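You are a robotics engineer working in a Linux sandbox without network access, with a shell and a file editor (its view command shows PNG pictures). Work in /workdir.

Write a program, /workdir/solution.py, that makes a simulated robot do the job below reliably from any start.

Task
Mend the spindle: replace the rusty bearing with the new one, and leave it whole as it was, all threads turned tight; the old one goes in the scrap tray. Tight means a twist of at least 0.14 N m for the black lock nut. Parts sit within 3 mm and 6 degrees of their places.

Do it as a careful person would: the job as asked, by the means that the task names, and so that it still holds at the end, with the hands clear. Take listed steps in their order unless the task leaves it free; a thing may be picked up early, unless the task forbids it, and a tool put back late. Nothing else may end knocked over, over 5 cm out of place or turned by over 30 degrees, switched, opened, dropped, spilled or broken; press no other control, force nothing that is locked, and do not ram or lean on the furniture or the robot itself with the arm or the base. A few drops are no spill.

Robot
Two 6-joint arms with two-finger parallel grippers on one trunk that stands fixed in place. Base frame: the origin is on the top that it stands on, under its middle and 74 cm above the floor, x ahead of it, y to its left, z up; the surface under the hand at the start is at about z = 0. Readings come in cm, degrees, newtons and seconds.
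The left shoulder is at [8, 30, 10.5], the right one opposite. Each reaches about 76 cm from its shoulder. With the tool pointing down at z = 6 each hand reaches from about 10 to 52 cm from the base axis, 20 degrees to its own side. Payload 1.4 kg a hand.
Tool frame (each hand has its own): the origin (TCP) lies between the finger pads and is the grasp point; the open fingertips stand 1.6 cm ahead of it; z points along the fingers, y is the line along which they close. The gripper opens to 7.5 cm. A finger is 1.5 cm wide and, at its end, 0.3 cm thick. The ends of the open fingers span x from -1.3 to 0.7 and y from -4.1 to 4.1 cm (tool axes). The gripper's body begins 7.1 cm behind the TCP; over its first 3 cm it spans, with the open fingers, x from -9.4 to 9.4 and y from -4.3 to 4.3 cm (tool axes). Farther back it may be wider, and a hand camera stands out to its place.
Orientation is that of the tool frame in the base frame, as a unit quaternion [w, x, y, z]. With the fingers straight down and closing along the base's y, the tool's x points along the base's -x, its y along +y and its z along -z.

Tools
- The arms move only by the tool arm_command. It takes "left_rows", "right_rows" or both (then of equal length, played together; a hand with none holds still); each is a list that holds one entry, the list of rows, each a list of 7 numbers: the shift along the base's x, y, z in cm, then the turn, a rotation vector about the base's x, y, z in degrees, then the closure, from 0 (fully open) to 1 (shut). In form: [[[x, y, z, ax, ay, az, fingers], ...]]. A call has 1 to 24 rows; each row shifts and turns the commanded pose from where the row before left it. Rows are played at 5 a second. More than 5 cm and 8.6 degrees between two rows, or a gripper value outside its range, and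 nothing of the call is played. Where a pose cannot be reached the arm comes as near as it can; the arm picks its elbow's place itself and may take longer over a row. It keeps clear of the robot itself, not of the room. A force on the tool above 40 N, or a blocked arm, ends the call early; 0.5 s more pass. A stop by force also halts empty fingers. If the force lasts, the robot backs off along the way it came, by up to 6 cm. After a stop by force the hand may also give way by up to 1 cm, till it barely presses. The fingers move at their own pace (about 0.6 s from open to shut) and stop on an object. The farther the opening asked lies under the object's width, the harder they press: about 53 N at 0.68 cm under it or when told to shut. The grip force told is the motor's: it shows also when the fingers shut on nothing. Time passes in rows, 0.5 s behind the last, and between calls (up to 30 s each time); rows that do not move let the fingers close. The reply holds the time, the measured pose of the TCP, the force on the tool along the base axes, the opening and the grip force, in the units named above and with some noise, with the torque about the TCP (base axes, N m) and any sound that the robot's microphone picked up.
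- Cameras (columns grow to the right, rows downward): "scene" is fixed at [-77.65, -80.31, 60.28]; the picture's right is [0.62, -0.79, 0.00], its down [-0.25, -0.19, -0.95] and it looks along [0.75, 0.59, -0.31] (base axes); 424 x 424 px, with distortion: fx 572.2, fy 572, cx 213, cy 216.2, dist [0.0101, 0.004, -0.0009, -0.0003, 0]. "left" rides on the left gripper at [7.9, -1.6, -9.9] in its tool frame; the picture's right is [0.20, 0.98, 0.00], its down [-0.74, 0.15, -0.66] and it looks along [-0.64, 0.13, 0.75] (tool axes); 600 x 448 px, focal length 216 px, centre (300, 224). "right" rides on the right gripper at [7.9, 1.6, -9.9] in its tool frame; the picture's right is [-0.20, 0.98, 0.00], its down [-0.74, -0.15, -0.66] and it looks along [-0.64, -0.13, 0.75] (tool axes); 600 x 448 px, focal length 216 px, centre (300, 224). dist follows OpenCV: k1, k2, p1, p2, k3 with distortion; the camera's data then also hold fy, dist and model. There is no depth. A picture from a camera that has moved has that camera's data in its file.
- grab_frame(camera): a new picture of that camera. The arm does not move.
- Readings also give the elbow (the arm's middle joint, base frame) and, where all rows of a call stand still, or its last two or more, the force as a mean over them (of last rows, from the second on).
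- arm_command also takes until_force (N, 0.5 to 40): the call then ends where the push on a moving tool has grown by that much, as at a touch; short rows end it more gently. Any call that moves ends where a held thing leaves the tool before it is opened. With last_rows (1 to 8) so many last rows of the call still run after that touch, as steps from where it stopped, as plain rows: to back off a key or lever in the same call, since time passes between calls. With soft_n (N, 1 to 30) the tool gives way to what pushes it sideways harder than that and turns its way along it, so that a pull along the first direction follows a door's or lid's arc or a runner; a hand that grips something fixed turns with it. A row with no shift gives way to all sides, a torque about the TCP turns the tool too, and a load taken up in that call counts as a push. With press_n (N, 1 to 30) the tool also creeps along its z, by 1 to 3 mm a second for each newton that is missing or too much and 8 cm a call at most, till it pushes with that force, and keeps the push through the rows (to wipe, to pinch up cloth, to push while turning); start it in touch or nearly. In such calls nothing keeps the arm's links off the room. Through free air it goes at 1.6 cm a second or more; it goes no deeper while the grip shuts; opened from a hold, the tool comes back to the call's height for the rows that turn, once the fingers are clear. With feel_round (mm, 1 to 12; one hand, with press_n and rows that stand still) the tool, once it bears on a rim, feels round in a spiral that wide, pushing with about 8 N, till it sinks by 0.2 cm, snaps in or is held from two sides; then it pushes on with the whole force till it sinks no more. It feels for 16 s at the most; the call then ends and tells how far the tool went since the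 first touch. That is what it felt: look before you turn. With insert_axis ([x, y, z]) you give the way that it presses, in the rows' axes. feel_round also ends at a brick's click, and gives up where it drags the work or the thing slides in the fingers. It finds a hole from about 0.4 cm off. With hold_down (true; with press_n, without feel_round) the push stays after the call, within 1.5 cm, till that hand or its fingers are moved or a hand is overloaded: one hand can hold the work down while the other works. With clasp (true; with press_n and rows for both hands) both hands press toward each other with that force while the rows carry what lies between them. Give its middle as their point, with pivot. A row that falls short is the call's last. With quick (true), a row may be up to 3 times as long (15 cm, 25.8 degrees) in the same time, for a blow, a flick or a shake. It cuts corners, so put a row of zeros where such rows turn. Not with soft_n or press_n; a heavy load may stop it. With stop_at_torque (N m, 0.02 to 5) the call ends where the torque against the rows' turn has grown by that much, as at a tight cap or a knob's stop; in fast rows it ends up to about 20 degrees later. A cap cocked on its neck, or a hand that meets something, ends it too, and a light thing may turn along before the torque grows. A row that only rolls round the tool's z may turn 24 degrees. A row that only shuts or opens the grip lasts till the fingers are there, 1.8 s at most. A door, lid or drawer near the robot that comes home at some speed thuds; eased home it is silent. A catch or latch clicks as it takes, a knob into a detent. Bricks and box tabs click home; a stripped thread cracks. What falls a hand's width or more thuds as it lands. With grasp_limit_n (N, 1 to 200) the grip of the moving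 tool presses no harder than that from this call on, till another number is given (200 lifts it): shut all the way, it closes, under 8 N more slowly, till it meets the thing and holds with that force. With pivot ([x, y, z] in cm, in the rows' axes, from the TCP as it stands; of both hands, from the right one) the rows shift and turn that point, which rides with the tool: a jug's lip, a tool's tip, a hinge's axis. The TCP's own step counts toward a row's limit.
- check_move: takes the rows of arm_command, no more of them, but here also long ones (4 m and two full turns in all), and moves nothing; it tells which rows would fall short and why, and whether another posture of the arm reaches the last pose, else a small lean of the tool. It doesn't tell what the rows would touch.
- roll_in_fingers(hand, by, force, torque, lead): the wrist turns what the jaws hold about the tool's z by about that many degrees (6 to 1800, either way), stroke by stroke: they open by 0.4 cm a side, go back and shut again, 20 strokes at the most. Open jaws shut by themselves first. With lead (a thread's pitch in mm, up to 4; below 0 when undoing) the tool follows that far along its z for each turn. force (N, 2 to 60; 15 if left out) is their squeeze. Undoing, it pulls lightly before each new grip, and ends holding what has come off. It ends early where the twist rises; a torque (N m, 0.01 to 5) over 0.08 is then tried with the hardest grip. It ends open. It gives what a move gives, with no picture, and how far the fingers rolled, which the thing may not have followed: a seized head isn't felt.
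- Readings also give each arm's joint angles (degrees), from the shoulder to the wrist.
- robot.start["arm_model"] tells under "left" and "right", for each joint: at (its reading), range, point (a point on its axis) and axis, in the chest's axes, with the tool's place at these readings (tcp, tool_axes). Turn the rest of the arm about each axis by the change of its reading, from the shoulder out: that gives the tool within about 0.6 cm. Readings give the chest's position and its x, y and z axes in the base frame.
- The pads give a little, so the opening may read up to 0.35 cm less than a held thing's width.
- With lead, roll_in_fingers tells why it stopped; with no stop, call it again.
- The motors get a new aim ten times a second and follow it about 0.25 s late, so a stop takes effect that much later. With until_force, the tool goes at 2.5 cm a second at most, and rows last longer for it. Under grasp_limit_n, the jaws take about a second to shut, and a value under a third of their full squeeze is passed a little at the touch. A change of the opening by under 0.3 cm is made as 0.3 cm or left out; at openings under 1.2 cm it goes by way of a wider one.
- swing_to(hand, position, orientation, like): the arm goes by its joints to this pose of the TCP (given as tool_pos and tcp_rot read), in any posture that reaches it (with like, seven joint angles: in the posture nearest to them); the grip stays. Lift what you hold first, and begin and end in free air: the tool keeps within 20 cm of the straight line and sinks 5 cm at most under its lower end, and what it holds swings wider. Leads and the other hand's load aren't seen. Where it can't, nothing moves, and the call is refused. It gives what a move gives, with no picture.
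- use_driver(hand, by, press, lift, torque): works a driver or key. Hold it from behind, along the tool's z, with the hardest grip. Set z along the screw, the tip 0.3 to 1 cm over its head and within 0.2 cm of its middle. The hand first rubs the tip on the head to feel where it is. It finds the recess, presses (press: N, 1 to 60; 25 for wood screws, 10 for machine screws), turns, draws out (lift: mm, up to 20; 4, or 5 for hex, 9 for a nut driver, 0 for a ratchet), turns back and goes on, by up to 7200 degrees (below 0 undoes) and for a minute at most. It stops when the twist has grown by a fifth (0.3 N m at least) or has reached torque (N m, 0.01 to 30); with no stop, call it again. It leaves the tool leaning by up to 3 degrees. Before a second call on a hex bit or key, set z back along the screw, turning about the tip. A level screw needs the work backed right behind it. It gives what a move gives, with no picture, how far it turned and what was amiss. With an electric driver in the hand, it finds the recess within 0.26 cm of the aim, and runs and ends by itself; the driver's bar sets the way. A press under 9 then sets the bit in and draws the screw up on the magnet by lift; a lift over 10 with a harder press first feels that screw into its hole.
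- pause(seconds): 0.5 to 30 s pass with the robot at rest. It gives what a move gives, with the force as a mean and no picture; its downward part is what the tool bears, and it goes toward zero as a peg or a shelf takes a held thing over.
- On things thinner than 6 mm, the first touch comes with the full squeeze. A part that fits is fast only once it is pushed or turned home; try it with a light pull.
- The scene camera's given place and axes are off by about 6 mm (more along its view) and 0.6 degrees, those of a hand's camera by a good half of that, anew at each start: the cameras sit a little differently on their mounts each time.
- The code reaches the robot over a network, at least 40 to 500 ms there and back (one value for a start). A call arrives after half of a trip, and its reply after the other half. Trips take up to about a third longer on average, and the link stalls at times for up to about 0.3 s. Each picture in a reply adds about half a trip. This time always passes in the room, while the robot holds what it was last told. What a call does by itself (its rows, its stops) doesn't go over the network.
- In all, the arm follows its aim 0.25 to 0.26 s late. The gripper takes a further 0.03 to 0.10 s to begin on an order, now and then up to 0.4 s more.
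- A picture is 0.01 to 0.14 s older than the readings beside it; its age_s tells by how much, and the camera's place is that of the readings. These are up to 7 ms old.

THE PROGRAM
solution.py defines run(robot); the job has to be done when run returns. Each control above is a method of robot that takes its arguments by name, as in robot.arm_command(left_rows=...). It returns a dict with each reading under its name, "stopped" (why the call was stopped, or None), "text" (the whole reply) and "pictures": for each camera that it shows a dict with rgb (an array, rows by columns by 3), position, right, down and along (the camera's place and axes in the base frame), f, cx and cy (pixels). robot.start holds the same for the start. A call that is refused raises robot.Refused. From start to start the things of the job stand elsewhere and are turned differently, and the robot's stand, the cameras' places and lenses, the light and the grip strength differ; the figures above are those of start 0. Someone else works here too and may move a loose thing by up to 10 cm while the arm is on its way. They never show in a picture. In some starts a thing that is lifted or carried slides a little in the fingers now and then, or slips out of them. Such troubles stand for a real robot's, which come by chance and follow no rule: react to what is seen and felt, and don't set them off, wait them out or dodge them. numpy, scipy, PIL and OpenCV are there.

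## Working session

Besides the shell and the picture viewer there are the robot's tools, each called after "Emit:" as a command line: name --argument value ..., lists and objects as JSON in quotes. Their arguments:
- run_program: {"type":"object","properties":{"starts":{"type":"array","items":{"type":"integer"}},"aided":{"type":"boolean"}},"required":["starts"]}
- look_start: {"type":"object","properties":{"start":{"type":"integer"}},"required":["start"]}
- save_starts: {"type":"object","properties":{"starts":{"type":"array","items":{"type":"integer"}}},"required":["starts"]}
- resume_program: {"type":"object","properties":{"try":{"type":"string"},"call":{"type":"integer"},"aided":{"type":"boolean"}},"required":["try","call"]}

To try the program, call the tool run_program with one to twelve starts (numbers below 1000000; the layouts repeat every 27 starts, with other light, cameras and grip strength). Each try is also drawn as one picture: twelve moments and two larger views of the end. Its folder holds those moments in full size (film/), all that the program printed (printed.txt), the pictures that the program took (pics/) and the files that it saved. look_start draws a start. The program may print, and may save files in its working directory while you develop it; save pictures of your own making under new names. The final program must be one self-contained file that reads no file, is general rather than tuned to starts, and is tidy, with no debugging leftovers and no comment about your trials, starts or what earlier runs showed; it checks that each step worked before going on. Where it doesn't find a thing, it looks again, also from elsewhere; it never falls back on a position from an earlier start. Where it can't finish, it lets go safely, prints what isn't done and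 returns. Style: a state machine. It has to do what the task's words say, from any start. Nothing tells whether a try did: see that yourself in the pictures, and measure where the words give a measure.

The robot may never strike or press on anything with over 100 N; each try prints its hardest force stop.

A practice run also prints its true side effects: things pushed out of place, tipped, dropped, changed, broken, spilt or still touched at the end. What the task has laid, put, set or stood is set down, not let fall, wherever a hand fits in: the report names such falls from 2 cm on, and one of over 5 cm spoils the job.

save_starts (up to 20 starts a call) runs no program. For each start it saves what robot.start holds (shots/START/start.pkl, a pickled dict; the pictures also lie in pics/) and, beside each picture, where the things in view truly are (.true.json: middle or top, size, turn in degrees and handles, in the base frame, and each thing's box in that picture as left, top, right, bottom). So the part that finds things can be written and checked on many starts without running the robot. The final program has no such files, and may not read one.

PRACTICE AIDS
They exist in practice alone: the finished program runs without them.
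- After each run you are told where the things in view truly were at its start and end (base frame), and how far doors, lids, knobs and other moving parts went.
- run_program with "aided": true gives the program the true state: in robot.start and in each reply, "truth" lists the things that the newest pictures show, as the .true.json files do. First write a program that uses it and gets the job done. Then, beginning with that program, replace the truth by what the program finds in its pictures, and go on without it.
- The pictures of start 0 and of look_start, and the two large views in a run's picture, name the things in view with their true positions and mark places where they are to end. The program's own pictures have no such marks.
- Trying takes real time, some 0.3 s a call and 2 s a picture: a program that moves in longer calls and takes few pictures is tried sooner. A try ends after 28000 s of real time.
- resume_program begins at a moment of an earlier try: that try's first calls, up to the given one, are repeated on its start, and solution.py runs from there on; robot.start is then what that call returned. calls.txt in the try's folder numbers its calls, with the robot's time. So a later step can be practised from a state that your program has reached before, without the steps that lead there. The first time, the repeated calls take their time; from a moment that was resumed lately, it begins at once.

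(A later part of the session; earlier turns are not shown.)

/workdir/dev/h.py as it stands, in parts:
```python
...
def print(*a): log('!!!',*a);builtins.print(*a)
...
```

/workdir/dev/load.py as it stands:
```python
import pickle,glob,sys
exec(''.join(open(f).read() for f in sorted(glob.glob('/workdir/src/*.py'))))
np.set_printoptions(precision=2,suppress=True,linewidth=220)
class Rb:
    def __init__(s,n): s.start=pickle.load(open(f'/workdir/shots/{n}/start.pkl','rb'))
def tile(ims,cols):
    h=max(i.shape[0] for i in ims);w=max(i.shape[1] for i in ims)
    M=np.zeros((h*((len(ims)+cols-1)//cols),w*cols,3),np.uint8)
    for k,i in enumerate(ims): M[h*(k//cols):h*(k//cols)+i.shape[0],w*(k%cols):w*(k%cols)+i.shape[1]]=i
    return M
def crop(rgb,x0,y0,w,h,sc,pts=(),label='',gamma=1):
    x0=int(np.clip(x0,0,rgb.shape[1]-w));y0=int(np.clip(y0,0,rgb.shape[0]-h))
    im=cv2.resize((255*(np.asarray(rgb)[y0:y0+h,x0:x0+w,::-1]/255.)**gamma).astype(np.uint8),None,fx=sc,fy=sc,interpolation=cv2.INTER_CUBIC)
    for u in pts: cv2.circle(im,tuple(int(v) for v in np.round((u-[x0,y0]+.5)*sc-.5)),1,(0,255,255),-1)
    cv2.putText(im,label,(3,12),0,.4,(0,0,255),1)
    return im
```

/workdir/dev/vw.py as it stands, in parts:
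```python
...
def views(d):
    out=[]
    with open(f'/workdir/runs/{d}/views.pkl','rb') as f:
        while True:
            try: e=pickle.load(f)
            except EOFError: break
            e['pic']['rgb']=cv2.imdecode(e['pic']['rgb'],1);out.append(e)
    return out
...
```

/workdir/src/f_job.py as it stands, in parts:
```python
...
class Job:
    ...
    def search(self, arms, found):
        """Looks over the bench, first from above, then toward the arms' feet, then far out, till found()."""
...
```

```bash
cd /workdir && sed -n 322,398p src/f_job.py; cat src/e_bench.py
```

```text
        start, arm.opening = arm.swivel(), 2 * NUT.radius - squeeze
        ended = arm.twist(self.nut_grip(), way * self.SWEEP, way * .09 - press, step, **options)
        angle, gripped = abs(arm.swivel() - start), arm.spans(NUT)
        arm.opening = 2 * NUT.radius + 1.5
        if not gripped:
            raise Trouble("the fingers missed the nut")
        self.rise = np.clip(self.rise + way * angle / 360 * THREAD_PITCH, 0, THREAD_LENGTH)
        return angle, ended

    def leave_nut(self):
        arm = self.arm
        arm.opening = 2 * NUT.radius + 2
        arm.twist(self.nut_grip(), 0)
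        arm.slide(arm.facing(self.on_shaft(arm.HIGH + .5), 14))

    def unscrew(self):
        """Turns the nut off its thread; it stays lying on the shaft. Where it binds, it is first run back."""
        self.reach_round_nut()
        needed = (THREAD_LENGTH - max(0, self.rise - .2)) / THREAD_PITCH * 360 + 150
        free = self.rise < THREAD_LENGTH - .3
        for count in range(18):
            if not free:
                needed += self.stroke(-1, .5, stop_at_torque=.15)[0]
            angle, free = self.stroke(1, 1.) if self.rise < .22 else self.stroke(1, .5, stop_at_torque=.3)
            needed -= angle
            if count % 3 == 2 or needed < 0:
                self.measure_nut()
            if free and needed < 0 and self.rise > THREAD_LENGTH - .17:
                self.leave_nut()
                self.nut_engaged = False
                return self.decide
        raise Trouble("the nut does not come off")

    def take_off(self):
        """Lifts the top part off the shaft."""
        part = self.stack[-1]
        arm = self.use(self.nearest_arms(self.bench.tray.p)[0] if part is RUSTY else self.parking_arm())
        grasp = lambda place: arm.gripping(place, part.gap, self.PITCH)
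        overhang = self.stack[-2].radius - part.radius if len(self.stack) > 1 else 0
        arm.opening = 2 * part.radius + (min(1.5, 2 * overhang - .5) if overhang > .6 else 1.5)
        arm.travel(grasp(self.on_shaft(max(SHAFT_TOP, part.seat + self.rise + part.height) + 1)))
        place = self.height_on_shaft(self.sight_spindle(), part, min(part.seat, part.seat + self.rise))
        if place is None:
            self.missing.append(self.stack.pop())
            self.rise = 0.
            raise Trouble("the %s is not on the shaft" % part.name)
        balanced = place[2] > SHAFT_TOP - .2
        self.rise = place[2] - part.seat if abs(place[2] - part.seat - self.rise) > .3 else self.rise
        offset = at_height((place - self.spindle) * balanced, part.seat + self.rise)
        arm.slide(grasp(self.spindle + offset + (part.height + .5) * UP), pace=1.5, until_force=15)
        self.sight_spindle()
        arm.settle(grasp(self.spindle + offset + (part.height + .1) * UP), .2, .4, 2)
        goal = grasp(self.spindle + offset)
        arm.slide(goal, pace=.5, until_force=12)
        arm.settle(goal, .15, .12)
        if np.linalg.norm(goal.p - arm.pose.p) > .45:
            raise Trouble("the fingers did not get round the " + part.name)
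        arm.grip(part, self.spindle + offset + UP * part.height / 2)
        self.stack.pop()
        self.rise = 0.
        self.draw_off()
        if not arm.locate_load(arm.look()):
            raise Trouble("the %s was not seen in the fingers" % part.name)
        if self.load_on_shaft():
            raise Trouble("the %s did not come clear of the shaft" % part.name)
        return self.decide

    def load_on_shaft(self):
        place = self.arm.load_place
        return span(place, self.spindle) < 1.5 and place[2] < SHAFT_TOP + .3

    def draw_off(self):
        """Lifts the held part off the shaft, easing off where it sticks. Failing that, lowers it and lets go."""
        arm, part = self.arm, self.arm.load.part
        for _ in range(3):
            arm.slide(arm.placing(self.on_shaft(SHAFT_TOP + 1.1)), pace=1, until_force=16)
            self.check_grip()


# ------------------------------------------------------------------------------------- bench

class Bench:
    """What is known of the bench: where it is bare, and where the tray and the loose parts lie."""

    CELL = .5

    def __init__(self, calibration, stack):
        xs, ys = np.arange(-15, 60, self.CELL), np.arange(-70, 70, self.CELL)
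        self.calibration, self.stack = calibration, stack
        self.cells = lattice(xs, ys, [0]).reshape(len(xs), len(ys), 3)
        self.bare = np.zeros(self.cells.shape[:2], bool)
        self.parts, self.tray = {}, None             # the pose of each loose part's middle, and the tray's

    def note(self, view):
        near = span(self.cells, view.camera.p) < 1.7 * view.camera.p[2]
        self.bare |= near & (view.evidence(self.cells, view.bench) > 0)

    def is_bare(self, view, place):
        """Whether a fresh view still shows nothing round a place."""
        around = span(self.cells, place) < 4
        self.bare[around] &= view.evidence(self.cells[around], view.bench) > -.2
        return self.bare[around].mean() > .97

    def borne(self, part, pose, eye):
        """A pose seen from eye, but raised onto the spindle's plate if the part would otherwise lie in it."""
        inside = (np.abs(self.calibration.spindle().inverse().apply(pose.p)[:2]) < PLATE[:2] + .8).all()
        if inside and not is_askew(part, pose):
            return Pose(along_sight(eye, pose.p, PLATE[2] + part.height / 2))
        return pose

    def askew(self):
        """A known part that does not lie flat on the bench, if there is one."""
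        return next((part for part, pose in self.parts.items() if is_askew(part, pose)), None)

    def cluster(self, part):
        """A known part and those close beside it, the nearest first."""
        gap = lambda other: span(self.parts[other].p, self.parts[part].p) - other.radius - part.radius
        return sorted((other for other in self.parts if gap(other) < 2), key=gap)

    def covers(self, points, eye):
        """Which sight lines from eye to the points pass the spindle or a known part."""
        frame = self.calibration.spindle().inverse()
        covered = Solid([(0, 0, 3.9, 0, SHAFT_TOP)], PLATE + .5).blocks(frame.apply(points), frame.apply(eye))
        return np.any([covered] + [passes(part, pose, .5, points, eye) for part, pose in self.parts.items()], 0)

    def is_new(self, view, part, pose):
        """Whether a match is neither a known part seen again nor a piece of some larger thing."""
        eye, face = view.camera.p, pose.apply(UP * part.height / 2)
        rim = pose.apply(circle_edge(0, 0, -part.height / 2, part.radius, 24)[0])
        foot = rim[rim[:, 2] < rim[:, 2].min() + .2].mean(0)
        for other, known in self.parts.items():
            same_face = span(along_sight(eye, face, known.p[2] + other.height / 2), known.p) < 1.3
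            if same_face or foot[2] < .65 and span(foot, known.p) < other.radius:
                return False
        floor = along_sight(eye, pose.p, 0) + lattice(within(8, .25), within(8, .25), [0])
        halo = passes(part, pose, 1, floor, eye) & ~passes(part, pose, .35, floor, eye) & ~self.covers(floor, eye)
        evidence = view.evidence(floor[halo], view.ground(part))
        least = .72 if part is COLLAR else .25       # the port of a brass fitting looks much like the collar
        return evidence.sum() > least * max(15, np.abs(evidence).sum())

    def room(self, arm, margin):
        """How far each cell is from what hides the bench, negative within. This arm and the parts do not count."""
        bare = cv2.medianBlur((self.bare | (arm.reach(self.cells) < 17)).astype(np.uint8), 3)
        for part, pose in self.parts.items():
            bare[span(self.cells, pose.p) < part.radius + margin] = 1
        outside, inside = (cv2.distanceTransform(mask, cv2.DIST_L2, 5) for mask in (bare, 1 - bare))
        return (outside - inside) * self.CELL

    def roomiest_first(self, arm, options, width):
        """Some (pose, ...) options, with those last that bring the gripper near strange things ahead of the arm."""
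        room, skin = self.room(arm, 1.5), Fingers(width).skin()
        room[(arm.reach(self.cells) < 22) | (span(self.cells, self.calibration.spindle().p) < 12)] = np.inf
        room[self.cells[..., 0] < arm.chain.base[0] + 4] = np.inf

        def crowding(option):
            index = np.rint((option[0].apply(skin) - self.cells[0, 0])[:, :2] / self.CELL).astype(int)
            return -min(2, room[tuple(index.clip(0, np.subtract(room.shape, 1)).T)].min())

        return sorted(options, key=crowding)

    def spots(self, arm, pitch):
        """Places where this arm could lay its part down with the tool at some lean, the best first."""
        room, allowed = self.room(arm, 3), np.ones(self.bare.shape, bool)
        for part, pose in self.parts.items():
            allowed &= span(self.cells, pose.p) > part.radius + arm.load.part.radius + 3
        spindle, reach = self.calibration.spindle().p, arm.reach(self.cells)
        allowed &= (room > 4.5) & (reach > 17) & (reach < 36) & (span(self.cells, spindle) > 14)
        spots, room, reach = self.cells[allowed], room[allowed], reach[allowed]
        bearings = bearing_of((spots - arm.chain.base).T)
        room -= .15 * (25 - pitch)                   # the less the tool leans, the farther its body stands out
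        cost = (.15 * np.abs(bearings - arm.bearing(spindle)) + 1.2 * np.abs(reach - 25) + 8 * (24 - reach).clip(0)
                + 4 * (11 - room).clip(0) + 10 * (7 - room).clip(0))
        chosen = []
        for spot in spots[np.argsort(cost)][:3000]:
            if all(span(spot, other) > 2.5 for other in chosen):
                chosen.append(spot)
        return chosen[:12]

    def clearance(self, pose, width, target=None):
        """How far, sideways, a gripper at this pose keeps from all known things but the low ones at a target."""
        spindle = self.calibration.spindle()
        blocks = [(spindle, PLATE[:2], 0, 1.5)]
        blocks += [(spindle, 0, r, top + .7) for x, _, r, _, top in spindle_solid(self.stack).cylinders if not x]
        blocks += [(Pose(known.p), 0, part.radius, part.height) for part, known in self.parts.items()]
        if self.tray:
            blocks += [(self.tray @ Pose(TRAY * way), TRAY[:2] * (1 - np.abs(way[:2])), .3, TRAY[2])
                       for way in ([1, 0, 0], [-1, 0, 0], [0, 1, 0], [0, -1, 0])]
        skin, gaps = pose.apply(Fingers(width).skin()), [np.inf]
        for frame, half, radius, top in blocks:
            outside = lambda points: (np.abs(frame.inverse().apply(points)[..., :2]) - half).clip(0)
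            if target is None or top > 2 or np.linalg.norm(outside(target)) - radius > 1:
                gaps += list(np.linalg.norm(outside(skin[skin[:, 2] < top + .3]), axis=1) - radius)
        return min(gaps)
```

```bash
cd /workdir && cat dev/h.py dev/x8.py; grep -n "" runs/064_start159/log.txt | sed -n '/ 29[0-9] /,$p' | head -120 | cut -c1-260
```

```text
import pickle,builtins,time,zlib,traceback
np.set_printoptions(precision=2,suppress=True,linewidth=240)
_OUT=open('log.txt','w');LOG=[];G={}
def log(*a): builtins.print(*a,file=_OUT,flush=True)
def print(*a): log('!!!',*a);builtins.print(*a)
TN={'lock nut':'nut','thrust collar':'collar','toothed pulley':'pulley','flinger ring':'flinger','red bearing':'red bearing','spacer sleeve':'sleeve','rusty bearing':'rusty','new bearing':'new bearing'}
PARTS={p.name:p for p in MENDED+[RUSTY]}
class Counted:
    def __init__(s,r,n=0): s._r=r;s.n=n;s.start=r.start;s.Refused=r.Refused;s.last=r.start;s.truth={};s.pics=0
    def __getattr__(s,k):
        if k.startswith('_'): raise AttributeError(k)
        def call(**g):
            s.n+=1;r=getattr(s._r,k)(**g)
            if k=='grab_frame':
                s.pics+=1;s.frame=r
                for t in r.get('truth') or []:
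                    if 'centre' in t: s.truth[t['name']]=t
                if s.pics==1: log('frame keys',list(r))
            elif k!='check_move':
                s.last=r
                x=[l for l in r['text'].split('\n') if any(w in l for w in('reach','sound','heard','hears'))]
                if r['stopped'] or x: log('      STOP',s.n,r['stopped'],x)
            return r
        return call
def checkpoint(robot,job):
    class P(pickle.Pickler):
        def persistent_id(s,o):
            if isinstance(o,Counted): return 'robot'
            if isinstance(o,Part): return 'P:'+o.name
            if isinstance(o,type) and globals().get(o.__name__) is o and o.__module__ not in('scipy.spatial._qhull','scipy.spatial.transform._rotation','collections'): return o.__name__
    cells=job.bench.cells;job.bench.cells=None;tr=job.troubles;job.troubles=None;job.__dict__.pop('retract',0);lo=job.lookouts;job.lookouts=None
    with open('ck_%d.pkl'%robot.n,'wb') as f: P(f).dump(job)
    job.bench.cells=cells;job.troubles=tr;job.lookouts=lo
def restore(robot,path):
    class U(pickle.Unpickler):
        def persistent_load(s,k): return robot if k=='robot' else PARTS[k[2:]] if k.startswith('P:') else globals()[k]
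    def fix(job):
        if 'places' in job.bench.__dict__: job.bench.parts={p:Pose(x+UP*p.height/2) for p,x in job.bench.__dict__.pop('places').items()}
    robot.n=int(path.split('ck_')[1][:-4]);job=U(open(path,'rb')).load();job.bench.cells=Bench(None,None).cells;job.bench.stack=job.stack;job.troubles=(Trouble,robot.Refused);fix(job);job.__dict__.setdefault('laid',set())
    return job
def wrap(cls,name,after=None,before=None):
    f=getattr(cls,name)
    def g(s,*a,**k):
        if before: before(s,*a,**k)
        r=f(s,*a,**k)
        if after: after(s,r,*a,**k)
        return r
    g.__name__=name;setattr(cls,name,g)
def where(a):
    S=a.calibration.spindle().p;r=a.robot.last;h=a.hand
    p=a.load_place if a.load else a.pose.p;near=span(p,S)<5
    return '%s%s %s lag %s F %s w %.2f/%.0f'%('load' if a.load else 'tcp','-S' if near else '',p-S*near,a.pose_at(a.command).p-a.pose.p,np.array(r[h+'_wrist_force']),a.width,r[h+'_finger_force'])
def true(robot,part):
    for t in robot.frame.get('truth') or []:
        if TN[part.name] in t['name'] and 'centre' in t: return 'true %s tilt %s'%(np.array(t['centre'])-UP*part.height/2,t['tilt'])
    return ''
wrap(View,'is_in_tray',lambda v,r,p:log('   in_tray',r,p,v.evidence(circle_edge(*p[:2],1.1,3.45,40)[0],v.red).sum(),np.abs(v.evidence(circle_edge(*p[:2],1.1,3.45,40)[0],v.red)).sum()))
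def state_in(j):
    r=j.arm.robot;log('==',sys._getframe(1).f_locals['name'],'call',r.n,'t',r.last['t'],j.arm.hand,[p.name.split()[0] for p in j.stack],'rise %.2f'%j.rise,'load',j.arm.load and j.arm.load.part.name,'cpu %.0f'%time.process_time())
import sys
for n in 'retract find_spindle calibrate find_tray find_part unscrew take_off park scrap pick put_on take_sideways tip_over screw tighten recover finish give_up'.split():
    def mk(n): return lambda j:log('==',n,'call',j.arm.robot.n,'t',j.arm.robot.last['t'],j.arm.hand,[p.name.split()[0] for p in j.stack],'rise %.2f'%j.rise,'load',j.arm.load and j.arm.load.part.name,'cpu %.0f'%time.process_time()) or G.update(state=n)
    wrap(Job,n,before=mk(n))
wrap(Job,'decide',before=lambda j:checkpoint(j.arm.robot,j))
def looked(a,v):
    r=a.robot;d=dict(r.frame['pictures'][a.hand]);d['rgb']=cv2.imencode('.png',np.ascontiguousarray(d['rgb']))[1]
    j=G['job'];LOG.append(dict(n=r.n,state=G.get('state'),hand=a.hand,pic=d,truth=r.frame.get('truth'),view=v,w=a.width,q=a.q.copy(),stack=[p.name for p in j.stack],rise=j.rise))
    flush(1)
def flush(keep):
    while len(LOG)>keep:
        e=LOG.pop(0);v=e.pop('view');e.update(cam=(v.camera.p,v.camera.R),mount=(v.mount.p,v.mount.R),load=v.load and (v.load.part.name,v.load.pose.p,v.load.pose.R),x=getattr(v,'x',None) if getattr(v,'x',None) is not None else G['job'].calibration.x.copy())
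        with open('views.pkl','ab') as f: pickle.dump(e,f)
wrap(Arm,'look',looked)
_fit=fit_edges
def fit_edges(*a,**k): G['fit']=_fit(*a,**k);return G['fit']
wrap(View,'fit_spindle',lambda v,r,*a:G.update(fit=r))
_rate=View.rate
def rate(s,*a,**k): r=_rate(s,*a,**k);G['rate']=max(G.get('rate',0),r.max());return r
View.rate=rate
def sc(): return 'rate %.2f'%G.pop('rate',0)
def ft(): return 'sup %.2f/%d'%(G['fit'].support,G['fit'].count)
def spindled(a,r,v,s): v.x=a.calibration.x.copy();log('   spindle',a.robot.n,r>0,ft(),G['fit'].x,'S',a.calibration.x[:3])
wrap(Arm,'locate_spindle',spindled)
wrap(Arm,'locate_load',lambda a,r,v:log('   held',a.robot.n,r,sc(),ft(),G['fit'].x,'p',a.load.pose.p,'pitch %.1f'%a.load.pitch,where(a),true(a.robot,a.load.part)))
wrap(View,'match_askew',lambda v,r,p,pl:r and log('   askew',G['job'].arm.robot.n,p.name,r.p,r.R[:,2],true(G['job'].arm.robot,p)))
wrap(Bench,'is_new',lambda b,r,v,p,pose:log('   is_new',r,p.name,pose.p,getattr(v,'dbg',None)))
wrap(View,'match_flat',lambda v,r,p,pl,reach,*a:(r is not None or not a) and log('   match',G['job'].arm.robot.n,p.name,r and r.p-UP*p.height/2,'from',pl,sc(),ft(),true(G['job'].arm.robot,p)),lambda *a:G.pop('rate',0))
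wrap(View,'find_tray',lambda v,r:r and log('   tray',r.p,'%.0f'%bearing_of(r.R[:,0]),ft(),G['job'].arm.robot.truth.get('scrap tray',{}).get('centre')))
wrap(Job,'height_on_shaft',lambda j,r,v,p,l:log('   shaft',j.arm.robot.n,p.name,None if r is None else r-j.spindle,sc(),true(j.arm.robot,p)))
wrap(Job,'plan',lambda j,r,a,o,*x:log('   plan',r and r[1:],'call',a.robot.n))
wrap(Job,'stroke',lambda j,r,*a,**k:log('   stroke','%.0f'%r[0],r[1],'rise %.2f'%j.rise,where(j.arm),'Tz',j.arm.robot.last[j.arm.hand+'_ft_torque'][2]))
wrap(Job,'feel_for_shaft',lambda j,r,x:log('   feel %.2f'%x,where(j.arm)))
wrap(Arm,'slide',lambda a,r,*s,**k:('until_force' in k or not r or k.get('pace')==.5) and log('   slide',a.robot.n,r,k.get('until_force'),'miss',a.pose.p-s[-1].p,where(a)))
wrap(Arm,'settle',lambda a,r,g,*x:log('   settle',a.robot.n,a.robot.n-G['n0'],'miss',a.pose.p-g.p),lambda a,*x:G.update(n0=a.robot.n))
wrap(Arm,'grip',lambda a,r,p,*pl:log('   grip',p.name,'dw %.2f'%(a.width-2*p.radius),a.load.pose.p,'pitch %.1f'%a.load.pitch))
wrap(Arm,'spans',lambda a,r,p:r or log('   spans',p.name,a.width))
wrap(Arm,'release',before=lambda a,w:log('   release',where(a),'lag6 %.1f'%(a.command[5]-a.q[5]),'Tz',a.robot.last[a.hand+'_ft_torque'][2]))
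wrap(Arm,'calibrate_mount',lambda a,r,p:log('   mount',a.hand,a.mount_known))
RESUME=None
def run(robot):
    robot=Counted(robot)
    try:
        G['job']=job=restore(robot,RESUME) if RESUME else Job(robot)
        if RESUME: job.retract=job.decide
        job.run()
    except Exception: log(traceback.format_exc());raise
    finally:
        flush(0);log('END call',robot.n,'t',robot.last['t'],'pics',robot.pics,'cpu %.0f'%time.process_time())
def run(robot):
    robot=Counted(robot)
    try:
        G['job']=job=restore(robot,'/workdir/runs/054_start133/ck_217.pkl')
        job.retract=job.decide;Job.MOST_STATES=11;Job.give_up=lambda s:None
        job.run()
    except Exception: log(traceback.format_exc());raise
    finally:
        flush(0);log('END call',robot.n,'t',robot.last['t'])
242:   spindle 290 True sup 0.72/415 [-0.03 -0.02  0.05 -0.04  0.08  0.  ] S [14.61 -5.26 -2.31]
243:   shaft 290 new bearing [0.   0.   7.15] rate 0.80 
244:== pick call 290 t 569.5 left ['new'] rise 0.00 load None cpu 50
245:   plan (25, np.float64(0.0)) call 291
246:   match 294 spacer sleeve [29.59 49.41 -0.29] from [29.62 49.35  0.53] rate 0.77 sup 0.80/90 
247:   match 296 spacer sleeve [29.61 49.44 -0.25] from [29.59 49.41  0.41] rate 0.71 sup 0.71/90 
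248:   settle 299 3 miss [-0.07 -0.04 -0.22]
249:   slide 300 True 12 miss [-0.09 -0.13 -0.1 ] tcp [29.12 48.97  1.59] lag [ 0.09 -0.1  -0.32] F [-0.5  0.   5.9] w 4.79/0
250:   settle 300 0 miss [-0.09 -0.13 -0.1 ]
251:   grip spacer sleeve dw -0.17 [-0.06 -0.    1.25] pitch 25.3
252:   held 304 True rate 0.73 sup 0.72/71 [-0.1  -0.01 -0.2  -3.46] p [ 0.11 -0.01  1.39] pitch 21.8 load [29.26 49.22  1.92] lag [0.43 0.13 1.05] F [-0.4  0.6 -2.2] w 2.80/49 
253:== put_on call 304 t 589.9 left ['new'] rise 0.00 load spacer sleeve cpu 51
254:   spindle 307 True sup 0.77/518 [-0.02  0.07  0.03  0.23 -0.01 -0.14] S [14.6  -5.26 -2.3 ]
255:   held 307 True rate 0.63 sup 0.57/80 [-0.42 -0.05 -0.37 -1.48] p [ 0.64 -0.06  1.58] pitch 20.4 load-S [-1.66  2.35 15.71] lag [ 0.64 -0.75  0.01] F [-2.1  2.6  1.1] w 2.77/47 
256:   settle 312 5 miss [-1.48  1.81 -0.26]
257:   spindle 313 True sup 0.76/515 [ 0.01  0.13  0.02  0.42 -0.15 -0.24] S [14.59 -5.25 -2.27]
258:   held 313 True rate 0.67 sup 0.66/79 [ 0.08  0.   -0.1   1.07] p [ 0.6  -0.06  1.7 ] pitch 21.4 load-S [-1.61  2.12 16.27] lag [ 2.35 -2.55  0.62] F [-5.4  4.8  2. ] w 2.77/49 
259:   settle 318 5 miss [-1.5   1.85 -0.39]
260:   slide 319 True None miss [-1.59  2.   -0.15] load-S [-1.75  2.18 14.58] lag [ 2.25 -1.93  0.3 ] F [-4.1  2.6  3.8] w 2.77/48
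261:   slide 320 True None miss [-1.64  2.09 -0.11] load-S [-1.81  2.29 13.28] lag [ 2.3  -2.   -0.11] F [-3.9  0.9  6.9] w 2.77/48
262:   slide 321 True None miss [-1.44  2.26 -0.43] load-S [-1.58  2.49 11.66] lag [ 2.08 -2.15 -0.03] F [-4.8  4.3  3. ] w 2.77/48
263:   slide 322 True None miss [-0.8   2.47 -0.88] load-S [-0.89  2.74  9.59] lag [ 1.46 -2.37  0.38] F [-3.1  3.7  2.9] w 2.77/48
264:   slide 323 True None miss [-0.79  2.54  1.02] load-S [-0.85  2.72  9.41] lag [ 1.44 -2.39 -0.95] F [-3.2  4.3 11.7] w 2.77/48
265:   feel 0.25 load-S [-0.88  2.71  9.43] lag [ 1.32 -2.87 -0.43] F [-4.7 10.3  5.6] w 2.77/48
266:   slide 325 True None miss [-0.78  2.53  1.13] load-S [-0.84  2.72  9.36] lag [ 1.38 -2.38 -1.96] F [-3.6  7.  13. ] w 2.77/48
267:   feel 0.33 load-S [-0.81  2.73  9.41] lag [ 1.34 -2.87 -0.47] F [-4.2 12.2  4.9] w 2.77/48
268:   slide 327 True None miss [-0.76  2.54  1.12] load-S [-0.82  2.73  9.33] lag [ 1.26 -2.43 -1.95] F [-3.8  7.2 13. ] w 2.77/48
269:   feel 0.41 load-S [-0.77  2.76  9.4 ] lag [ 1.16 -2.44 -0.58] F [-2.6 10.6  5.4] w 2.77/48
270:   slide 329 True None miss [-0.77  2.55  1.14] load-S [-0.82  2.75  9.34] lag [ 1.25 -2.44 -1.97] F [-3.2  7.6 14.5] w 2.77/48
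271:   feel 0.25 load-S [-0.79  2.75  9.37] lag [ 1.3  -2.9  -0.46] F [-4.3 10.2  5.3] w 2.77/48
272:   slide 331 True None miss [-0.73  2.56  1.14] load-S [-0.77  2.76  9.32] lag [ 1.28 -2.43 -1.97] F [-3.1  6.5 13.4] w 2.77/48
273:   feel 0.33 load-S [-0.87  2.75  9.36] lag [ 0.96 -2.99 -0.46] F [-3.  11.5  5.2] w 2.77/48
274:   slide 333 True None miss [-0.75  2.56  1.13] load-S [-0.82  2.76  9.29] lag [ 1.01 -2.5  -1.96] F [-2.3  6.3 14.1] w 2.77/48
275:   feel 0.41 load-S [-0.77  2.78  9.33] lag [ 1.1  -2.47 -0.55] F [-3.2 10.2  4. ] w 2.77/48
276:   release load-S [-0.77  2.78  9.33] lag [ 1.1  -2.47 -0.55] F [-3.2 10.2  4. ] w 2.77/48 lag6 -0.3 Tz -0.06
277:      STOP 336 None ["left hand out of reach, approached as far as the arm can: row 1 (row 1: the arm can't take that pose from this posture; short by 0.0 cm and 4.0 degrees)"]
278:   spindle 338 True sup 0.55/416 [-0.02 -0.08 -0.04 -0.03 -0.01 -0.08] S [14.59 -5.25 -2.26]
279:   shaft 338 spacer sleeve None rate 0.46 
280:!!! put_on: the spacer sleeve is not on the shaft
281:== recover call 338 t 675.7 left ['new'] rise 0.00 load None cpu 52
282:== find_part call 341 t 679.6 left ['new'] rise 0.00 load None cpu 52
283:   spindle 344 True sup 0.66/334 [ 0.   -0.04 -0.01  0.07  0.03 -0.04] S [14.58 -5.24 -2.25]
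284:   shaft 344 spacer sleeve None rate 0.50 
285:   match 350 spacer sleeve [27.83 43.   -0.11] from [28.15 43.04  0.7 ] rate 0.65 sup 0.37/90 
286:   is_new False spacer sleeve [27.83 43.    0.59] None
287:   match 352 spacer sleeve [34.33 43.82 -0.13] from [33.75 43.02  0.7 ] rate 0.74 sup 0.50/64 
288:   is_new False spacer sleeve [34.33 43.82  0.57] None
289:   match 357 spacer sleeve [ 37.11 -59.46  -0.02] from [ 36.94 -59.09   0.7 ] rate 0.66 sup 0.51/90 
290:   is_new True spacer sleeve [ 37.11 -59.46   0.68] None
291:== pick call 357 t 722.0 right ['new'] rise 0.00 load None cpu 71
292:   plan (-24, np.float64(-95.0)) call 358
293:   match 361 spacer sleeve None from [ 37.11 -59.46   0.68] rate 0.14 sup 0.51/90 
294:!!! pick: the spacer sleeve is not where it was
295:== recover call 361 t 732.6 right ['new'] rise 0.00 load None cpu 71
296:== find_part call 364 t 737.2 right ['new'] rise 0.00 load None cpu 71
297:   match 365 spacer sleeve [ 32.   -53.01   0.14] from [ 32.73 -51.84   0.7 ] rate 0.89 sup 0.57/75 
298:   is_new False spacer sleeve [ 32.   -53.01   0.84] None
299:   match 365 spacer sleeve [ 32.   -53.01   0.15] from [ 33.23 -53.84   0.7 ] rate 0.89 sup 0.57/75 
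300:   is_new False spacer sleeve [ 32.   -53.01   0.85] None
301:   spindle 368 True sup 0.68/456 [-0.07 -0.03 -0.01 -0.1   0.1   0.1 ] S [14.58 -5.24 -2.25]
302:   shaft 368 spacer sleeve None rate 0.44 
303:   askew 368 spacer sleeve [20.62  7.8   1.39] [ 0.76 -0.64  0.12] 
304:   is_new False spacer sleeve [20.62  7.8   1.39] None
305:   askew 374 spacer sleeve [ 36.   -57.82   1.88] [ 0.09 -0.03  1.  ] 
306:   is_new True spacer sleeve [ 36.   -57.82   1.88] None
307:== pick call 374 t 765.0 right ['new'] rise 0.00 load None cpu 80
308:   plan (25, np.float64(-95.0)) call 375
309:!!! pick: a pose is out of the right arm's reach
310:== recover call 375 t 765.0 right ['new'] rise 0.00 load None cpu 80
311:== pick call 378 t 770.4 right ['new'] rise 0.00 load None cpu 80
312:   plan (25, np.float64(-95.0)) call 379
313:!!! pick: a pose is out of the right arm's reach
314:== recover call 379 t 770.4 right ['new'] rise 0.00 load None cpu 80
315:== pick call 382 t 773.8 right ['new'] rise 0.00 load None cpu 80
316:   plan (25, np.float64(-95.0)) call 383
317:!!! pick: a pose is out of the right arm's reach
318:== recover call 383 t 773.8 right ['new'] rise 0.00 load None cpu 80
319:== pick call 386 t 777.1 right ['new'] rise 0.00 load None cpu 80
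320:   plan (25, np.float64(-95.0)) call 387
321:!!! pick: a pose is out of the right arm's reach
322:== recover call 387 t 777.1 right ['new'] rise 0.00 load None cpu 80
323:== pick call 390 t 780.5 right ['new'] rise 0.00 load None cpu 80
324:   plan (25, np.float64(-95.0)) call 391
325:!!! pick: a pose is out of the right arm's reach
326:== give_up call 391 t 780.5 right ['new'] rise 0.00 load None cpu 81
327:!!! Not done: the spacer sleeve is not on the spindle; the red bearing is not on the spindle; the flinger ring is not on the spindle; the toothed pulley is not on the spindle; the thrust collar is not on the spindle; the lock nut is not on the spindle; the
328:END call 392 t 782.9 pics 84 cpu 81
```

```bash
cd /workdir && ls runs/064_start159 | head -30; sed -n 300,320p runs/064_start159/calls.txt | cut -c1-400; grep -n "SHAFT_TOP\b" src/b_shapes.py | head -3; grep -n "Part(" src/b_shapes.py
```

```text
calls.txt
ck_10.pkl
ck_100.pkl
ck_110.pkl
ck_123.pkl
ck_135.pkl
ck_146.pkl
ck_161.pkl
ck_172.pkl
ck_187.pkl
ck_200.pkl
ck_214.pkl
ck_227.pkl
ck_239.pkl
ck_24.pkl
ck_252.pkl
ck_268.pkl
ck_290.pkl
ck_304.pkl
ck_341.pkl
ck_357.pkl
ck_364.pkl
ck_374.pkl
ck_378.pkl
ck_382.pkl
ck_386.pkl
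ck_39.pkl
ck_390.pkl
ck_6.pkl
ck_77.pkl
300 586.2 s arm_command
301 587.8 s arm_command
302 588.0 s check_move
303 589.9 s arm_command
304 590.1 s grab_frame
305 596.0 s arm_command
306 598.1 s arm_command
307 598.3 s grab_frame
308 600.1 s arm_command
309 601.4 s arm_command
310 602.7 s arm_command
311 604.0 s arm_command
312 605.4 s arm_command
313 605.5 s grab_frame
314 607.3 s arm_command
315 608.6 s arm_command
316 609.9 s arm_command
317 611.3 s arm_command
318 612.6 s arm_command
319 614.9 s arm_command
320 617.4 s arm_command
19:SHAFT_STEP, SHAFT_TOP = 14.4, 16.0
106:    return Solid(cylinders + [(0, 0, 0.8, max(level, SHAFT_STEP), SHAFT_TOP)], PLATE)
8:RUSTY = Part("rusty bearing", 2.35, 1.4, 7.2, 1.02, "black", (1.42, 1.98), .5)
9:NEW = Part("new bearing", 2.35, 1.4, 7.2, 1.02, "blue", (1.42, 1.98), .45)
10:SLEEVE = Part("spacer sleeve", 1.5, 1.4, 8.6, 1.04, "grey", (1.1, 1.45), .25)
11:RED = Part("red bearing", 2.1, 1.2, 10.0, 1.02, "red", (1.42, 1.73), .15)
12:FLINGER = Part("flinger ring", 2.5, 0.9, 11.2, 1.04, "black", (1.1, 2.45), .1)
13:PULLEY = Part("toothed pulley", 2.3, 1.6, 12.1, 1.04, "grey", (1.1, 2.25), .55)
14:COLLAR = Part("thrust collar", 1.6, 0.8, 13.7, 1.04, "brass", (1.1, 1.55), .15)
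15:NUT = Part("lock nut", 1.88, 1.2, 14.6, 0.84, "black", (0.9, 1.8), .15)
```

```bash
cd /workdir && cat src/c_vision.py
```

```text
# ------------------------------------------------------------------------------------ vision

class Picture:
    """A camera's picture with what the fits need of it. Points are given in the camera's frame."""

    def __init__(self, data):
        self.f, self.centre = data["f"], np.array([data["cx"], data["cy"]], float)
        rgb = np.ascontiguousarray(data["rgb"])
        if data.get("dist") is not None:
            lens = np.array([[self.f, 0, data["cx"]], [0, data.get("fy", self.f), data["cy"]], [0, 0, 1.]])
            ideal = np.array([[self.f, 0, data["cx"]], [0, self.f, data["cy"]], [0, 0, 1.]])
            rgb = cv2.undistort(rgb, lens, np.array(data["dist"], float), None, ideal)
        self.rgb = rgb.astype(np.float32)
        self.size = np.array(rgb.shape[1::-1])
        axes = np.array([data["right"], data["down"], data["along"]], float).T
        self.told_pose = Pose(data["position"], Rotation.from_matrix(axes).as_matrix())
        smooth = cv2.GaussianBlur(self.rgb, (0, 0), 0.6)
        green = smooth[..., 1] - (smooth[..., 0] + smooth[..., 2]) / 2
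        self.channels = np.dstack([0.58 * smooth, 1.5 * green]).astype(np.float32)
        self.bench = self.bench_likeness()

    def bench_likeness(self):
        """From 1 where the bench's green shows, lit or shaded, to 0 elsewhere."""
        smooth = cv2.GaussianBlur(self.rgb, (0, 0), 1.0) + 8
        chroma = np.log(smooth[..., 1:2] / smooth[..., [0, 2]])
        sample = chroma[::4, ::4].reshape(-1, 2)
        sample = sample[(sample[:, 0] > .18) & (sample[:, 1] > 0) & (sample[:, 1] < sample[:, 0] + .05)]
        if len(sample) < 100:
            return np.zeros(chroma.shape[:2], np.float32)
        green = np.median(sample, 0)
        distance = np.linalg.norm(chroma - green, axis=2) / np.linalg.norm(green)
        return np.clip((.75 - distance) / .5, 0, 1).astype(np.float32)

    def project(self, points):
        return self.f * points[..., :2] / np.maximum(points[..., 2:], 1e-3) + self.centre

    def rays(self, pixels):
        flat = (np.asarray(pixels, float) - self.centre) / self.f
        return np.concatenate([flat, np.ones_like(flat[..., :1])], -1)

    def inside(self, pixels, border=3):
        return ((pixels > border) & (pixels < self.size - 1 - border)).all(-1)

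    @staticmethod
    def sample(image, pixels):
        pixels = pixels.astype(np.float32)
        return cv2.remap(image, pixels[..., 0], pixels[..., 1], cv2.INTER_CUBIC, borderMode=cv2.BORDER_REPLICATE)

    def nearest_edges(self, pixels, normals, reach):
        """How far along each normal the likeliest colour edge lies, and how clear it is."""
        steps = np.arange(-max(2, 2.5 * reach) - .5, max(2, 2.5 * reach) + .51, .25)
        lines = pixels[:, None] + steps[None, :, None] * normals[:, None]
        along = (normals[:, ::-1] * [1, -1])[:, None]
        profile = sum(self.sample(self.channels, lines + k * along) for k in (-.8, 0, .8)) / 3
        slope, steps = np.linalg.norm(profile[:, 4:] - profile[:, :-4], axis=2), steps[2:-2]
        left, middle, right = slope[:, :-2], slope[:, 1:-1], slope[:, 2:]
        peaks = np.where((middle >= left) & (middle > right), middle, 0)
        best = np.arange(len(pixels)), (np.sqrt(peaks) * np.exp(-.5 * (steps[1:-1] / reach) ** 2)).argmax(1)
        bend = np.minimum(left[best] - 2 * middle[best] + right[best], -1e-6)
        offset = steps[1:-1][best[1]] + .25 * np.clip(.5 * (left[best] - right[best]) / bend, -1, 1)
        return offset, np.where(peaks[best] > 3, np.minimum(peaks[best], 20) / 20, 0)

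    def nearest_outline(self, pixels, normals, reach):
        """The same for the place where the bench begins, going outward along each normal."""
        steps = np.arange(-2 * reach - 3, 2 * reach + 3.1, .5)
        total = np.cumsum(self.sample(self.bench, pixels[:, None] + steps[None, :, None] * normals[:, None]), 1)
        rise, steps = (total[:, 12:] - 2 * total[:, 6:-6] + total[:, :-12]) / 6, steps[6:-6] + .25
        best = (rise * np.exp(-.25 * (steps / reach) ** 2)).argmax(1)
        return steps[best], np.clip(rise[np.arange(len(best)), best], 0, 1) ** 2


Fit = namedtuple("Fit", "x covariance support count")


def fit_edges(picture, solid, place, x, covariance, outline=(), edges=(), hidden=None, begin=None):
    """Adjusts x, of which the given value and covariance are the prior, till the solid matches the picture.

    place(x) is the solid's pose in the camera's frame; hidden(points) tells which points of that frame
    are covered. The outline against the bench is matched first, then all edges, each within the
    listed reaches in pixels. The fit's support is the share of edge points that were found.
    """
    prior, firmness = np.array(x, float), np.linalg.inv(covariance)
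    x = prior if begin is None else np.array(begin, float)
    support, count = 0., 0
    for is_outline, reach in [(True, r) for r in outline] + [(False, r) for r in edges]:
        pose = place(x)
        eye = pose.inverse().p
        points, directions = solid.edges(eye)
        across = unit(np.cross(directions, points - eye))
        usable = picture.inside(picture.project(pose.apply(points)))
        if hidden:
            usable &= ~hidden(pose.apply(points))
        if is_outline:
            plus, minus = (solid.blocks(eye + 4 * (points + side * across - eye), eye, 0) for side in (.15, -.15))
            across[plus] *= -1
            usable &= plus != minus
        points, directions, across = points[usable], directions[usable], across[usable]
        count = len(points)
        if count < 12:
            return Fit(prior, covariance, 0., count)
        pixels = picture.project(pose.apply(points))
        normals = unit(picture.project(pose.apply(points + .01 * directions)) - pixels)[:, ::-1] * [-1, 1]
        outward = ((picture.project(pose.apply(points + .01 * across)) - pixels) * normals).sum(1)
        normals *= np.where(outward < 0, -1, 1)[:, None]
        offset, clarity = (picture.nearest_outline if is_outline else picture.nearest_edges)(pixels, normals, reach)
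        targets = pixels + offset[:, None] * normals
        misses = lambda v: ((picture.project(place(v).apply(points)) - targets) * normals).sum(1)
        J, start, scale = jacobian(misses, x), misses(x), 0.4 * reach
        step = np.zeros(len(x))
        for _ in range(6):
            weight = clarity / (1 + ((start + J @ step) / scale) ** 2) / (2.5 * scale) ** 2
            total = J.T @ (J * weight[:, None]) + firmness
            step = -np.linalg.solve(total, J.T @ (weight * start) + firmness @ (x - prior))
        x = x + step
        support = np.mean((np.abs(start + J @ step) < (1.5 if is_outline else .6)) & (clarity > .1))
    return Fit(x, np.linalg.inv(total), support, count)


class View(Picture):
    """A hand camera's picture, with where the camera stood and what the hand hid of it."""

    def __init__(self, data, camera, mount, width, load=None):
        super().__init__(data)
        self.camera, self.mount, self.fingers, self.load = camera, mount, Fingers(width), load

    def behind_fingers(self, points):
        return self.fingers.blocks(self.mount.apply(points), self.mount.p)

    def behind_hand(self, points):
        hidden = self.behind_fingers(points)
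        if self.load:
            hidden |= passes(*self.load, .25, self.mount.apply(points), self.mount.p)
        return hidden

    @cached_property
    def uncovered(self):
        """1 at the pixels that the hand leaves free, else 0."""
        columns, rows = (np.arange(2, size, 4) for size in self.size)
        free = ~self.behind_hand(40 * self.rays(lattice(columns, rows))).reshape(len(columns), len(rows)).T
        free = cv2.erode(free.astype(np.uint8), np.ones((3, 3)))
        return cv2.resize(free, tuple(map(int, self.size)), interpolation=cv2.INTER_NEAREST)

    @cached_property
    def balanced(self):
        """The picture's colours as they would be in the usual light."""
        bench = self.rgb[self.bench > .9]
        return self.rgb * (COLOURS["bench"] / np.median(bench, 0) if len(bench) > 500 else 1)

    @cached_property
    def red(self):
        """1 at the pixels that have the tray's colour, else 0."""
        return (self.balanced[..., 0] > 1.3 * self.balanced[..., 1:].max(2) + 10).astype(np.float32)

    @cached_property
    def grain(self):
        """The direction of the edge at each pixel, as a doubled angle's cosine and sine."""
        x, y = (cv2.Sobel(self.channels, cv2.CV_32F, *order, ksize=3) / 8 for order in ((1, 0), (0, 1)))
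        xx, yy, xy = (cv2.GaussianBlur(v.sum(2), (0, 0), .7) for v in (x * x, y * y, x * y))
        return np.dstack([xx - yy, 2 * xy]) / (xx + yy + 9)[..., None]

    def evidence(self, points, likeness):
        """From 1 to -1: whether these points of the base frame look like something. 0 where they are unseen."""
        seen = np.pad((2 * likeness - 1) * self.uncovered, 1)
        pixels = np.clip(np.rint(self.project(self.camera.inverse().apply(points))) + 1, 0, self.size + 1).astype(int)
        return seen[pixels[..., 1], pixels[..., 0]]

    def likely_places(self, inside, likeness, outside, ground, cell, yaws=(0,), count=3):
        """Places (x, y, yaw) of a thing whose likeness shows at the points inside, with ground at those outside."""
        steps = within(1.8 * self.camera.p[2], cell)
        places = lattice(steps, steps, [0]) + at_height(self.camera.p, 0)
        places = places[self.evidence(places + inside.mean(0), np.ones_like(likeness)) > 0]
        scores = np.array([sum(weight * self.evidence(places[:, None] + points @ turn(UP * yaw).T, image).mean(1)
                               for points, image, weight in ((inside, likeness, 1), (outside, ground, 1.5)))
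                           for yaw in yaws])
        best_yaws, scores, found = np.array(yaws)[scores.argmax(0)], scores.max(0), []
        while len(found) < count and len(places) and scores.max() > .6:
            best = scores.argmax()
            found.append(np.r_[places[best, :2], best_yaws[best]])
            scores[span(places, places[best]) < 4 * cell] = 0
        return found

    def rate(self, solid, frame, centres, hidden):
        """How well the picture's edges run along a solid's, for each of some nearby places of it.

        frame is the pose, in the camera's frame, of the axes that the solid and its centres are given in.
        """
        centres = frame.apply(centres)
        middle = centres.mean(0)
        points, directions = (v @ frame.R.T for v in solid.edges(-frame.R.T @ middle))
        shown = ~hidden(points + middle) & self.inside(self.project(points + middle))
        if shown.mean() < .3:
            return np.zeros(len(centres))
        points, directions = points[shown], directions[shown]
        x, y = unit(self.project(middle + points + .01 * directions) - self.project(middle + points)).T
        pixels = self.project(centres[:, None] + points).astype(np.float32)
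        grain = cv2.remap(self.grain, pixels[..., 0], pixels[..., 1], cv2.INTER_LINEAR)
        return (grain * np.c_[y * y - x * x, -2 * x * y]).sum(2).mean(1)

    def has_colour(self, part, pose):
        """Whether the top face of a part with its middle at a pose would have its colour. Black may shine grey."""
        points = (self.camera.inverse() @ pose).apply(circle_edge(0, 0, part.height / 2, np.mean(part.band), 36)[0])
        pixels = self.project(points[~self.behind_hand(points)])
        if self.inside(pixels).sum() < 6:
            return False
        seen = np.median(self.sample(self.balanced.astype(np.float32), pixels[self.inside(pixels)][None])[0], 0)
        ratios = {name: np.log((seen.clip(0) + 15) / np.add(colour, 15)) for name, colour in COLOURS.items()}
        misses = {name: np.hypot(np.linalg.norm(r - r.mean()), .3 * r.mean()) for name, r in ratios.items()}
        return misses[part.colour] < min(misses.values()) + (.2 if part.colour == "black" else .12)

    def ground(self, part):
        """From 1 to 0: where the picture shows what this part may lie on."""
        return np.maximum(self.bench, self.red) if part is RUSTY else self.bench

    def match_flat(self, part, point, reach, heights=within(.6, .3), least=.48):
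        """The pose of a part that lies flat with its middle near a point, or None. Tries the best few rings there."""
        solid, frame = part_solid(part), self.camera.inverse()
        middles = point + lattice(within(reach, .12), within(reach, .12), heights)
        scores = self.rate(solid, frame, middles, self.behind_hand)
        for _ in range(3):
            if scores.max() < least:
                break
            best = middles[scores.argmax()]
            fit = fit_edges(self, solid, lambda x: frame @ Pose(x), at_height(best, point[2]),
                            np.diag([1, 1, .3]) ** 2, (), (1.5, 1.2, 1, 1), self.behind_hand, best)
            if fit.support > .36 and self.has_colour(part, Pose(fit.x)):
                return Pose(fit.x)
            scores[span(middles, best) < part.radius] = 0
        return None

    def match_tilted(self, part, middle, tilt):
        """The support for a part with its middle near a point and with about this tilt, and its pose."""
        solid, frame, shifts = part_solid(part), self.camera.inverse(), lattice(within(1.8, .2), within(1.8, .2), [0])
        poses = [Pose(middle, turn(UP * way) @ turn([0, tilt, 0])) for way in range(0, 360, 15 if tilt else 360)]
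        poses = [pose for pose in poses if pose.R[:, 2] @ unit(self.camera.p - middle) > .25]
        scores = np.array([self.rate(solid, frame @ pose, shifts @ pose.R, self.behind_hand) for pose in poses])
        if scores.max(initial=0) < .45:
            return 0, Pose(middle)
        pose, shift = poses[scores.argmax() // len(shifts)], shifts[scores.argmax() % len(shifts)]
        moved = lambda x: pose.plus(np.r_[shift + x[:3], pose.R[:, :2] @ x[3:]])
        fit = fit_edges(self, solid, lambda x: frame @ moved(x), np.zeros(5), np.diag([.3, .3, .3, 8, 8]) ** 2,
                        (), (2, 1.5, 1.2, 1, 1), self.behind_hand)
        return fit.support * self.has_colour(part, moved(fit.x)), moved(fit.x)

    def match_askew(self, part, point):
        """The pose of a part seen near a point, if it is clearly askew, else None."""
        matches = [self.match_tilted(part, along_sight(self.camera.p, point, resting_height(part, tilt) + rise), tilt)
                   for tilt, rise in ((0, 0), (0, 1.2), (15, 0), (30, 0), (50, 0), (90, 0))]
        support, pose = max(matches, key=lambda match: match[0] - .1 * is_askew(part, match[1]))
        return pose if support > .62 and is_askew(part, pose) else None

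    def part_matches(self, part):
        """The poses at which something like a part lies anywhere in the picture."""
        face = circle_edge(0, 0, part.height, np.mean(part.band), 12)[0]
        around, ground = circle_edge(0, 0, part.height / 2, part.radius + 1.3, 16)[0], self.ground(part)
        for place in self.likely_places(face, 1 - ground, around, ground, .5, count=16):
            middle = at_height(place, part.height / 2)
            apart = self.evidence(circle_edge(*middle, part.radius + 2, 32)[0], ground).mean() > .1
            pose = apart and self.match_askew(part, middle) or self.match_flat(part, middle, 1.2, within(.9, .3), .62)
            if pose:
                yield pose

    def spindle_places(self):
        """Places (x, y, yaw) where the spindle may stand."""
        inside, outside = spindle_probes()
        return self.likely_places(inside, 1 - self.bench, outside, self.bench, 1., range(-90, 90, 15))

    def fit_spindle(self, solid, place, prior, rough):
        """Fits the spindle, whose pose in the camera's frame is place(x). A rough prior is tried at many points."""
        def best_fit(begins, outline, edges):
            fits = (fit_edges(self, solid, place, np.zeros(6), prior, outline, edges, self.behind_hand, begin)
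                    for begin in begins)
            return max(fits, key=lambda fit: fit.support)

        if not rough:
            return best_fit([np.zeros(6)], (5, 3, 2), (1.5, 1.2, 1, 1))
        draw = np.random.default_rng(0).multivariate_normal
        guesses = draw(np.zeros(6), prior, 4000)
        poses = [self.camera @ place(guess) for guess in guesses]
        inside, outside = (self.evidence([pose.apply(points) for pose in poses], self.bench).mean(1)
                           for points in spindle_probes())
        likeliest = guesses[np.argsort(inside - outside)[:5]]
        fit = best_fit([np.zeros(6), *likeliest], (16, 12, 12, 8, 6, 4, 3, 2), (1.5, 1.2))
        return best_fit([fit.x, *draw(fit.x, 200 * fit.covariance, 12)], (), (2, 1.5, 1.5, 1.2, 1, 1))

    def is_in_tray(self, place):
        """Whether the tray shows all round the rusty bearing, were it to lie at a place."""
        ring = circle_edge(*place[:2], TRAY_FLOOR + RUSTY.height / 2, RUSTY.radius + 1.1, 40)[0]
        evidence = self.evidence(ring, self.red)
        return evidence.sum() > max(5, .45 * np.abs(evidence).sum())

    def find_tray(self):
        """The pose of the red tray, if it stands near, or None."""
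        inside = lattice(*np.outer(TRAY[:2] - 1, np.linspace(-1, 1, 5)), [2])
        outside = lattice(*np.outer(TRAY[:2] + 2.5, np.linspace(-1, 1, 5)), [1.5])
        outside = outside[(np.abs(outside[:, :2]) > TRAY[:2]).any(1)]
        pose_of = lambda x: Pose([x[0], x[1], x[3]], turn(UP * x[2]))
        best, found = .72, None
        for place in self.likely_places(inside, self.red, outside, self.bench, 1., range(-90, 90, 15)):
            fit = fit_edges(self, Solid([], TRAY), lambda x: self.camera.inverse() @ pose_of(x), np.r_[place, 0],
                            np.diag([2, 2, 12, .6]) ** 2, (16, 12, 8, 6, 4, 4), (), self.behind_hand)
            red = self.evidence(pose_of(fit.x).apply(inside), self.red).mean() > .62
            if fit.support > best and red and abs(fit.x[3]) < 1.8 and span(fit.x, self.camera.p) < 30:
                best, found = fit.support, pose_of(fit.x)
        return found
```

```bash
cd /workdir && cat dev/vw.py; python3 - <<'E'
import pickle
f=open('runs/064_start159/views.pkl','rb')
L=[]
while 1:
    try: e=pickle.load(f)
    except EOFError: break
    if e['n']>330: print(e['n'],e['state'],e['hand'],e['cam'][0].round(1))
E
grep -h "settle" runs/06[34]*/log.txt | python3 -c "
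import sys,re,numpy as np
v=[]
for l in sys.stdin:
    m=re.search(r'miss \[(.*?)\]',l); x=np.array(m.group(1).split(),float); v.append(np.hypot(*x[:2]))
v=np.sort(v);print(len(v),v[-25:].round(2))"
grep -h "slide.*None.*load-S" runs/06[34]*/log.txt runs/05*/log.txt | python3 -c "
import sys,re,numpy as np
v=[]
for l in sys.stdin:
    m=re.search(r'load-S \[(.*?)\]',l); x=np.array(m.group(1).split(),float); v.append(np.hypot(*x[:2]))
v=np.sort(v);print(len(v),v[-45:].round(2))"
```

```text
exec(open('/workdir/dev/load.py').read())
def views(d):
    out=[]
    with open(f'/workdir/runs/{d}/views.pkl','rb') as f:
        while True:
            try: e=pickle.load(f)
            except EOFError: break
            e['pic']['rgb']=cv2.imdecode(e['pic']['rgb'],1);out.append(e)
    return out
PARTS={p.name:p for p in MENDED+[RUSTY]}
def mkview(e):
    load=e['load'] and Load(PARTS[e['load'][0]],Pose(*e['load'][1:]))
    return View(e['pic'],Pose(*e['cam']),Pose(*e['mount']),e['w'],load)
if __name__=='__main__' and len(sys.argv)>2:
    vs=views(sys.argv[1]);ns=[int(a) for a in sys.argv[2:]]
    cv2.imwrite('/tmp/v.png',tile([crop(e['pic']['rgb'],0,0,600,448,1,label='%d %s %s'%(e['n'],e['hand'],e['state'])) for e in vs if e['n'] in ns],2 if len(ns)<5 else 3))
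338 put_on left [10.8  3.8 24.6]
342 find_part left [11.2  2.4 25.7]
344 find_part left [11.1  3.5 25.3]
346 find_part left [ 4.7 21.7 25.4]
348 find_part left [11.  22.8 25.3]
350 find_part left [14.7 28.5 25.3]
352 find_part left [13.3 35.  25.2]
354 find_part left [ 7.5 38.6 25.2]
357 find_part right [ 14.9 -28.6  24.7]
361 pick right [ 40.2 -58.4  21.6]
365 find_part right [ 40.2 -58.3  24.9]
368 find_part right [  9.5 -15.4  25. ]
370 find_part right [  4.5 -21.   24.8]
372 find_part right [ 11.3 -22.6  24.8]
374 find_part right [ 14.9 -28.6  24.8]
1751 [0.29 0.3  0.3  0.3  0.3  0.3  0.31 0.31 0.31 0.31 0.31 0.32 0.32 0.33
 0.35 0.35 0.35 0.36 0.37 0.38 0.39 0.41 0.46 2.34 2.38]
1094 [0.28 0.28 0.29 0.29 0.29 0.29 0.29 0.3  0.3  0.31 0.31 0.32 0.32 0.32
 0.32 0.32 0.33 0.33 0.33 0.33 0.33 0.33 0.33 0.35 0.35 0.38 0.38 0.4
 0.48 0.5  0.58 0.59 0.61 0.63 0.67 2.8  2.85 2.85 2.85 2.87 2.87 2.88
 2.88 2.92 2.95]
```

```bash
cd /workdir && python3 dev/vw.py 064_start159 342 346 348 350 368 370
```

```text
(no output)
```

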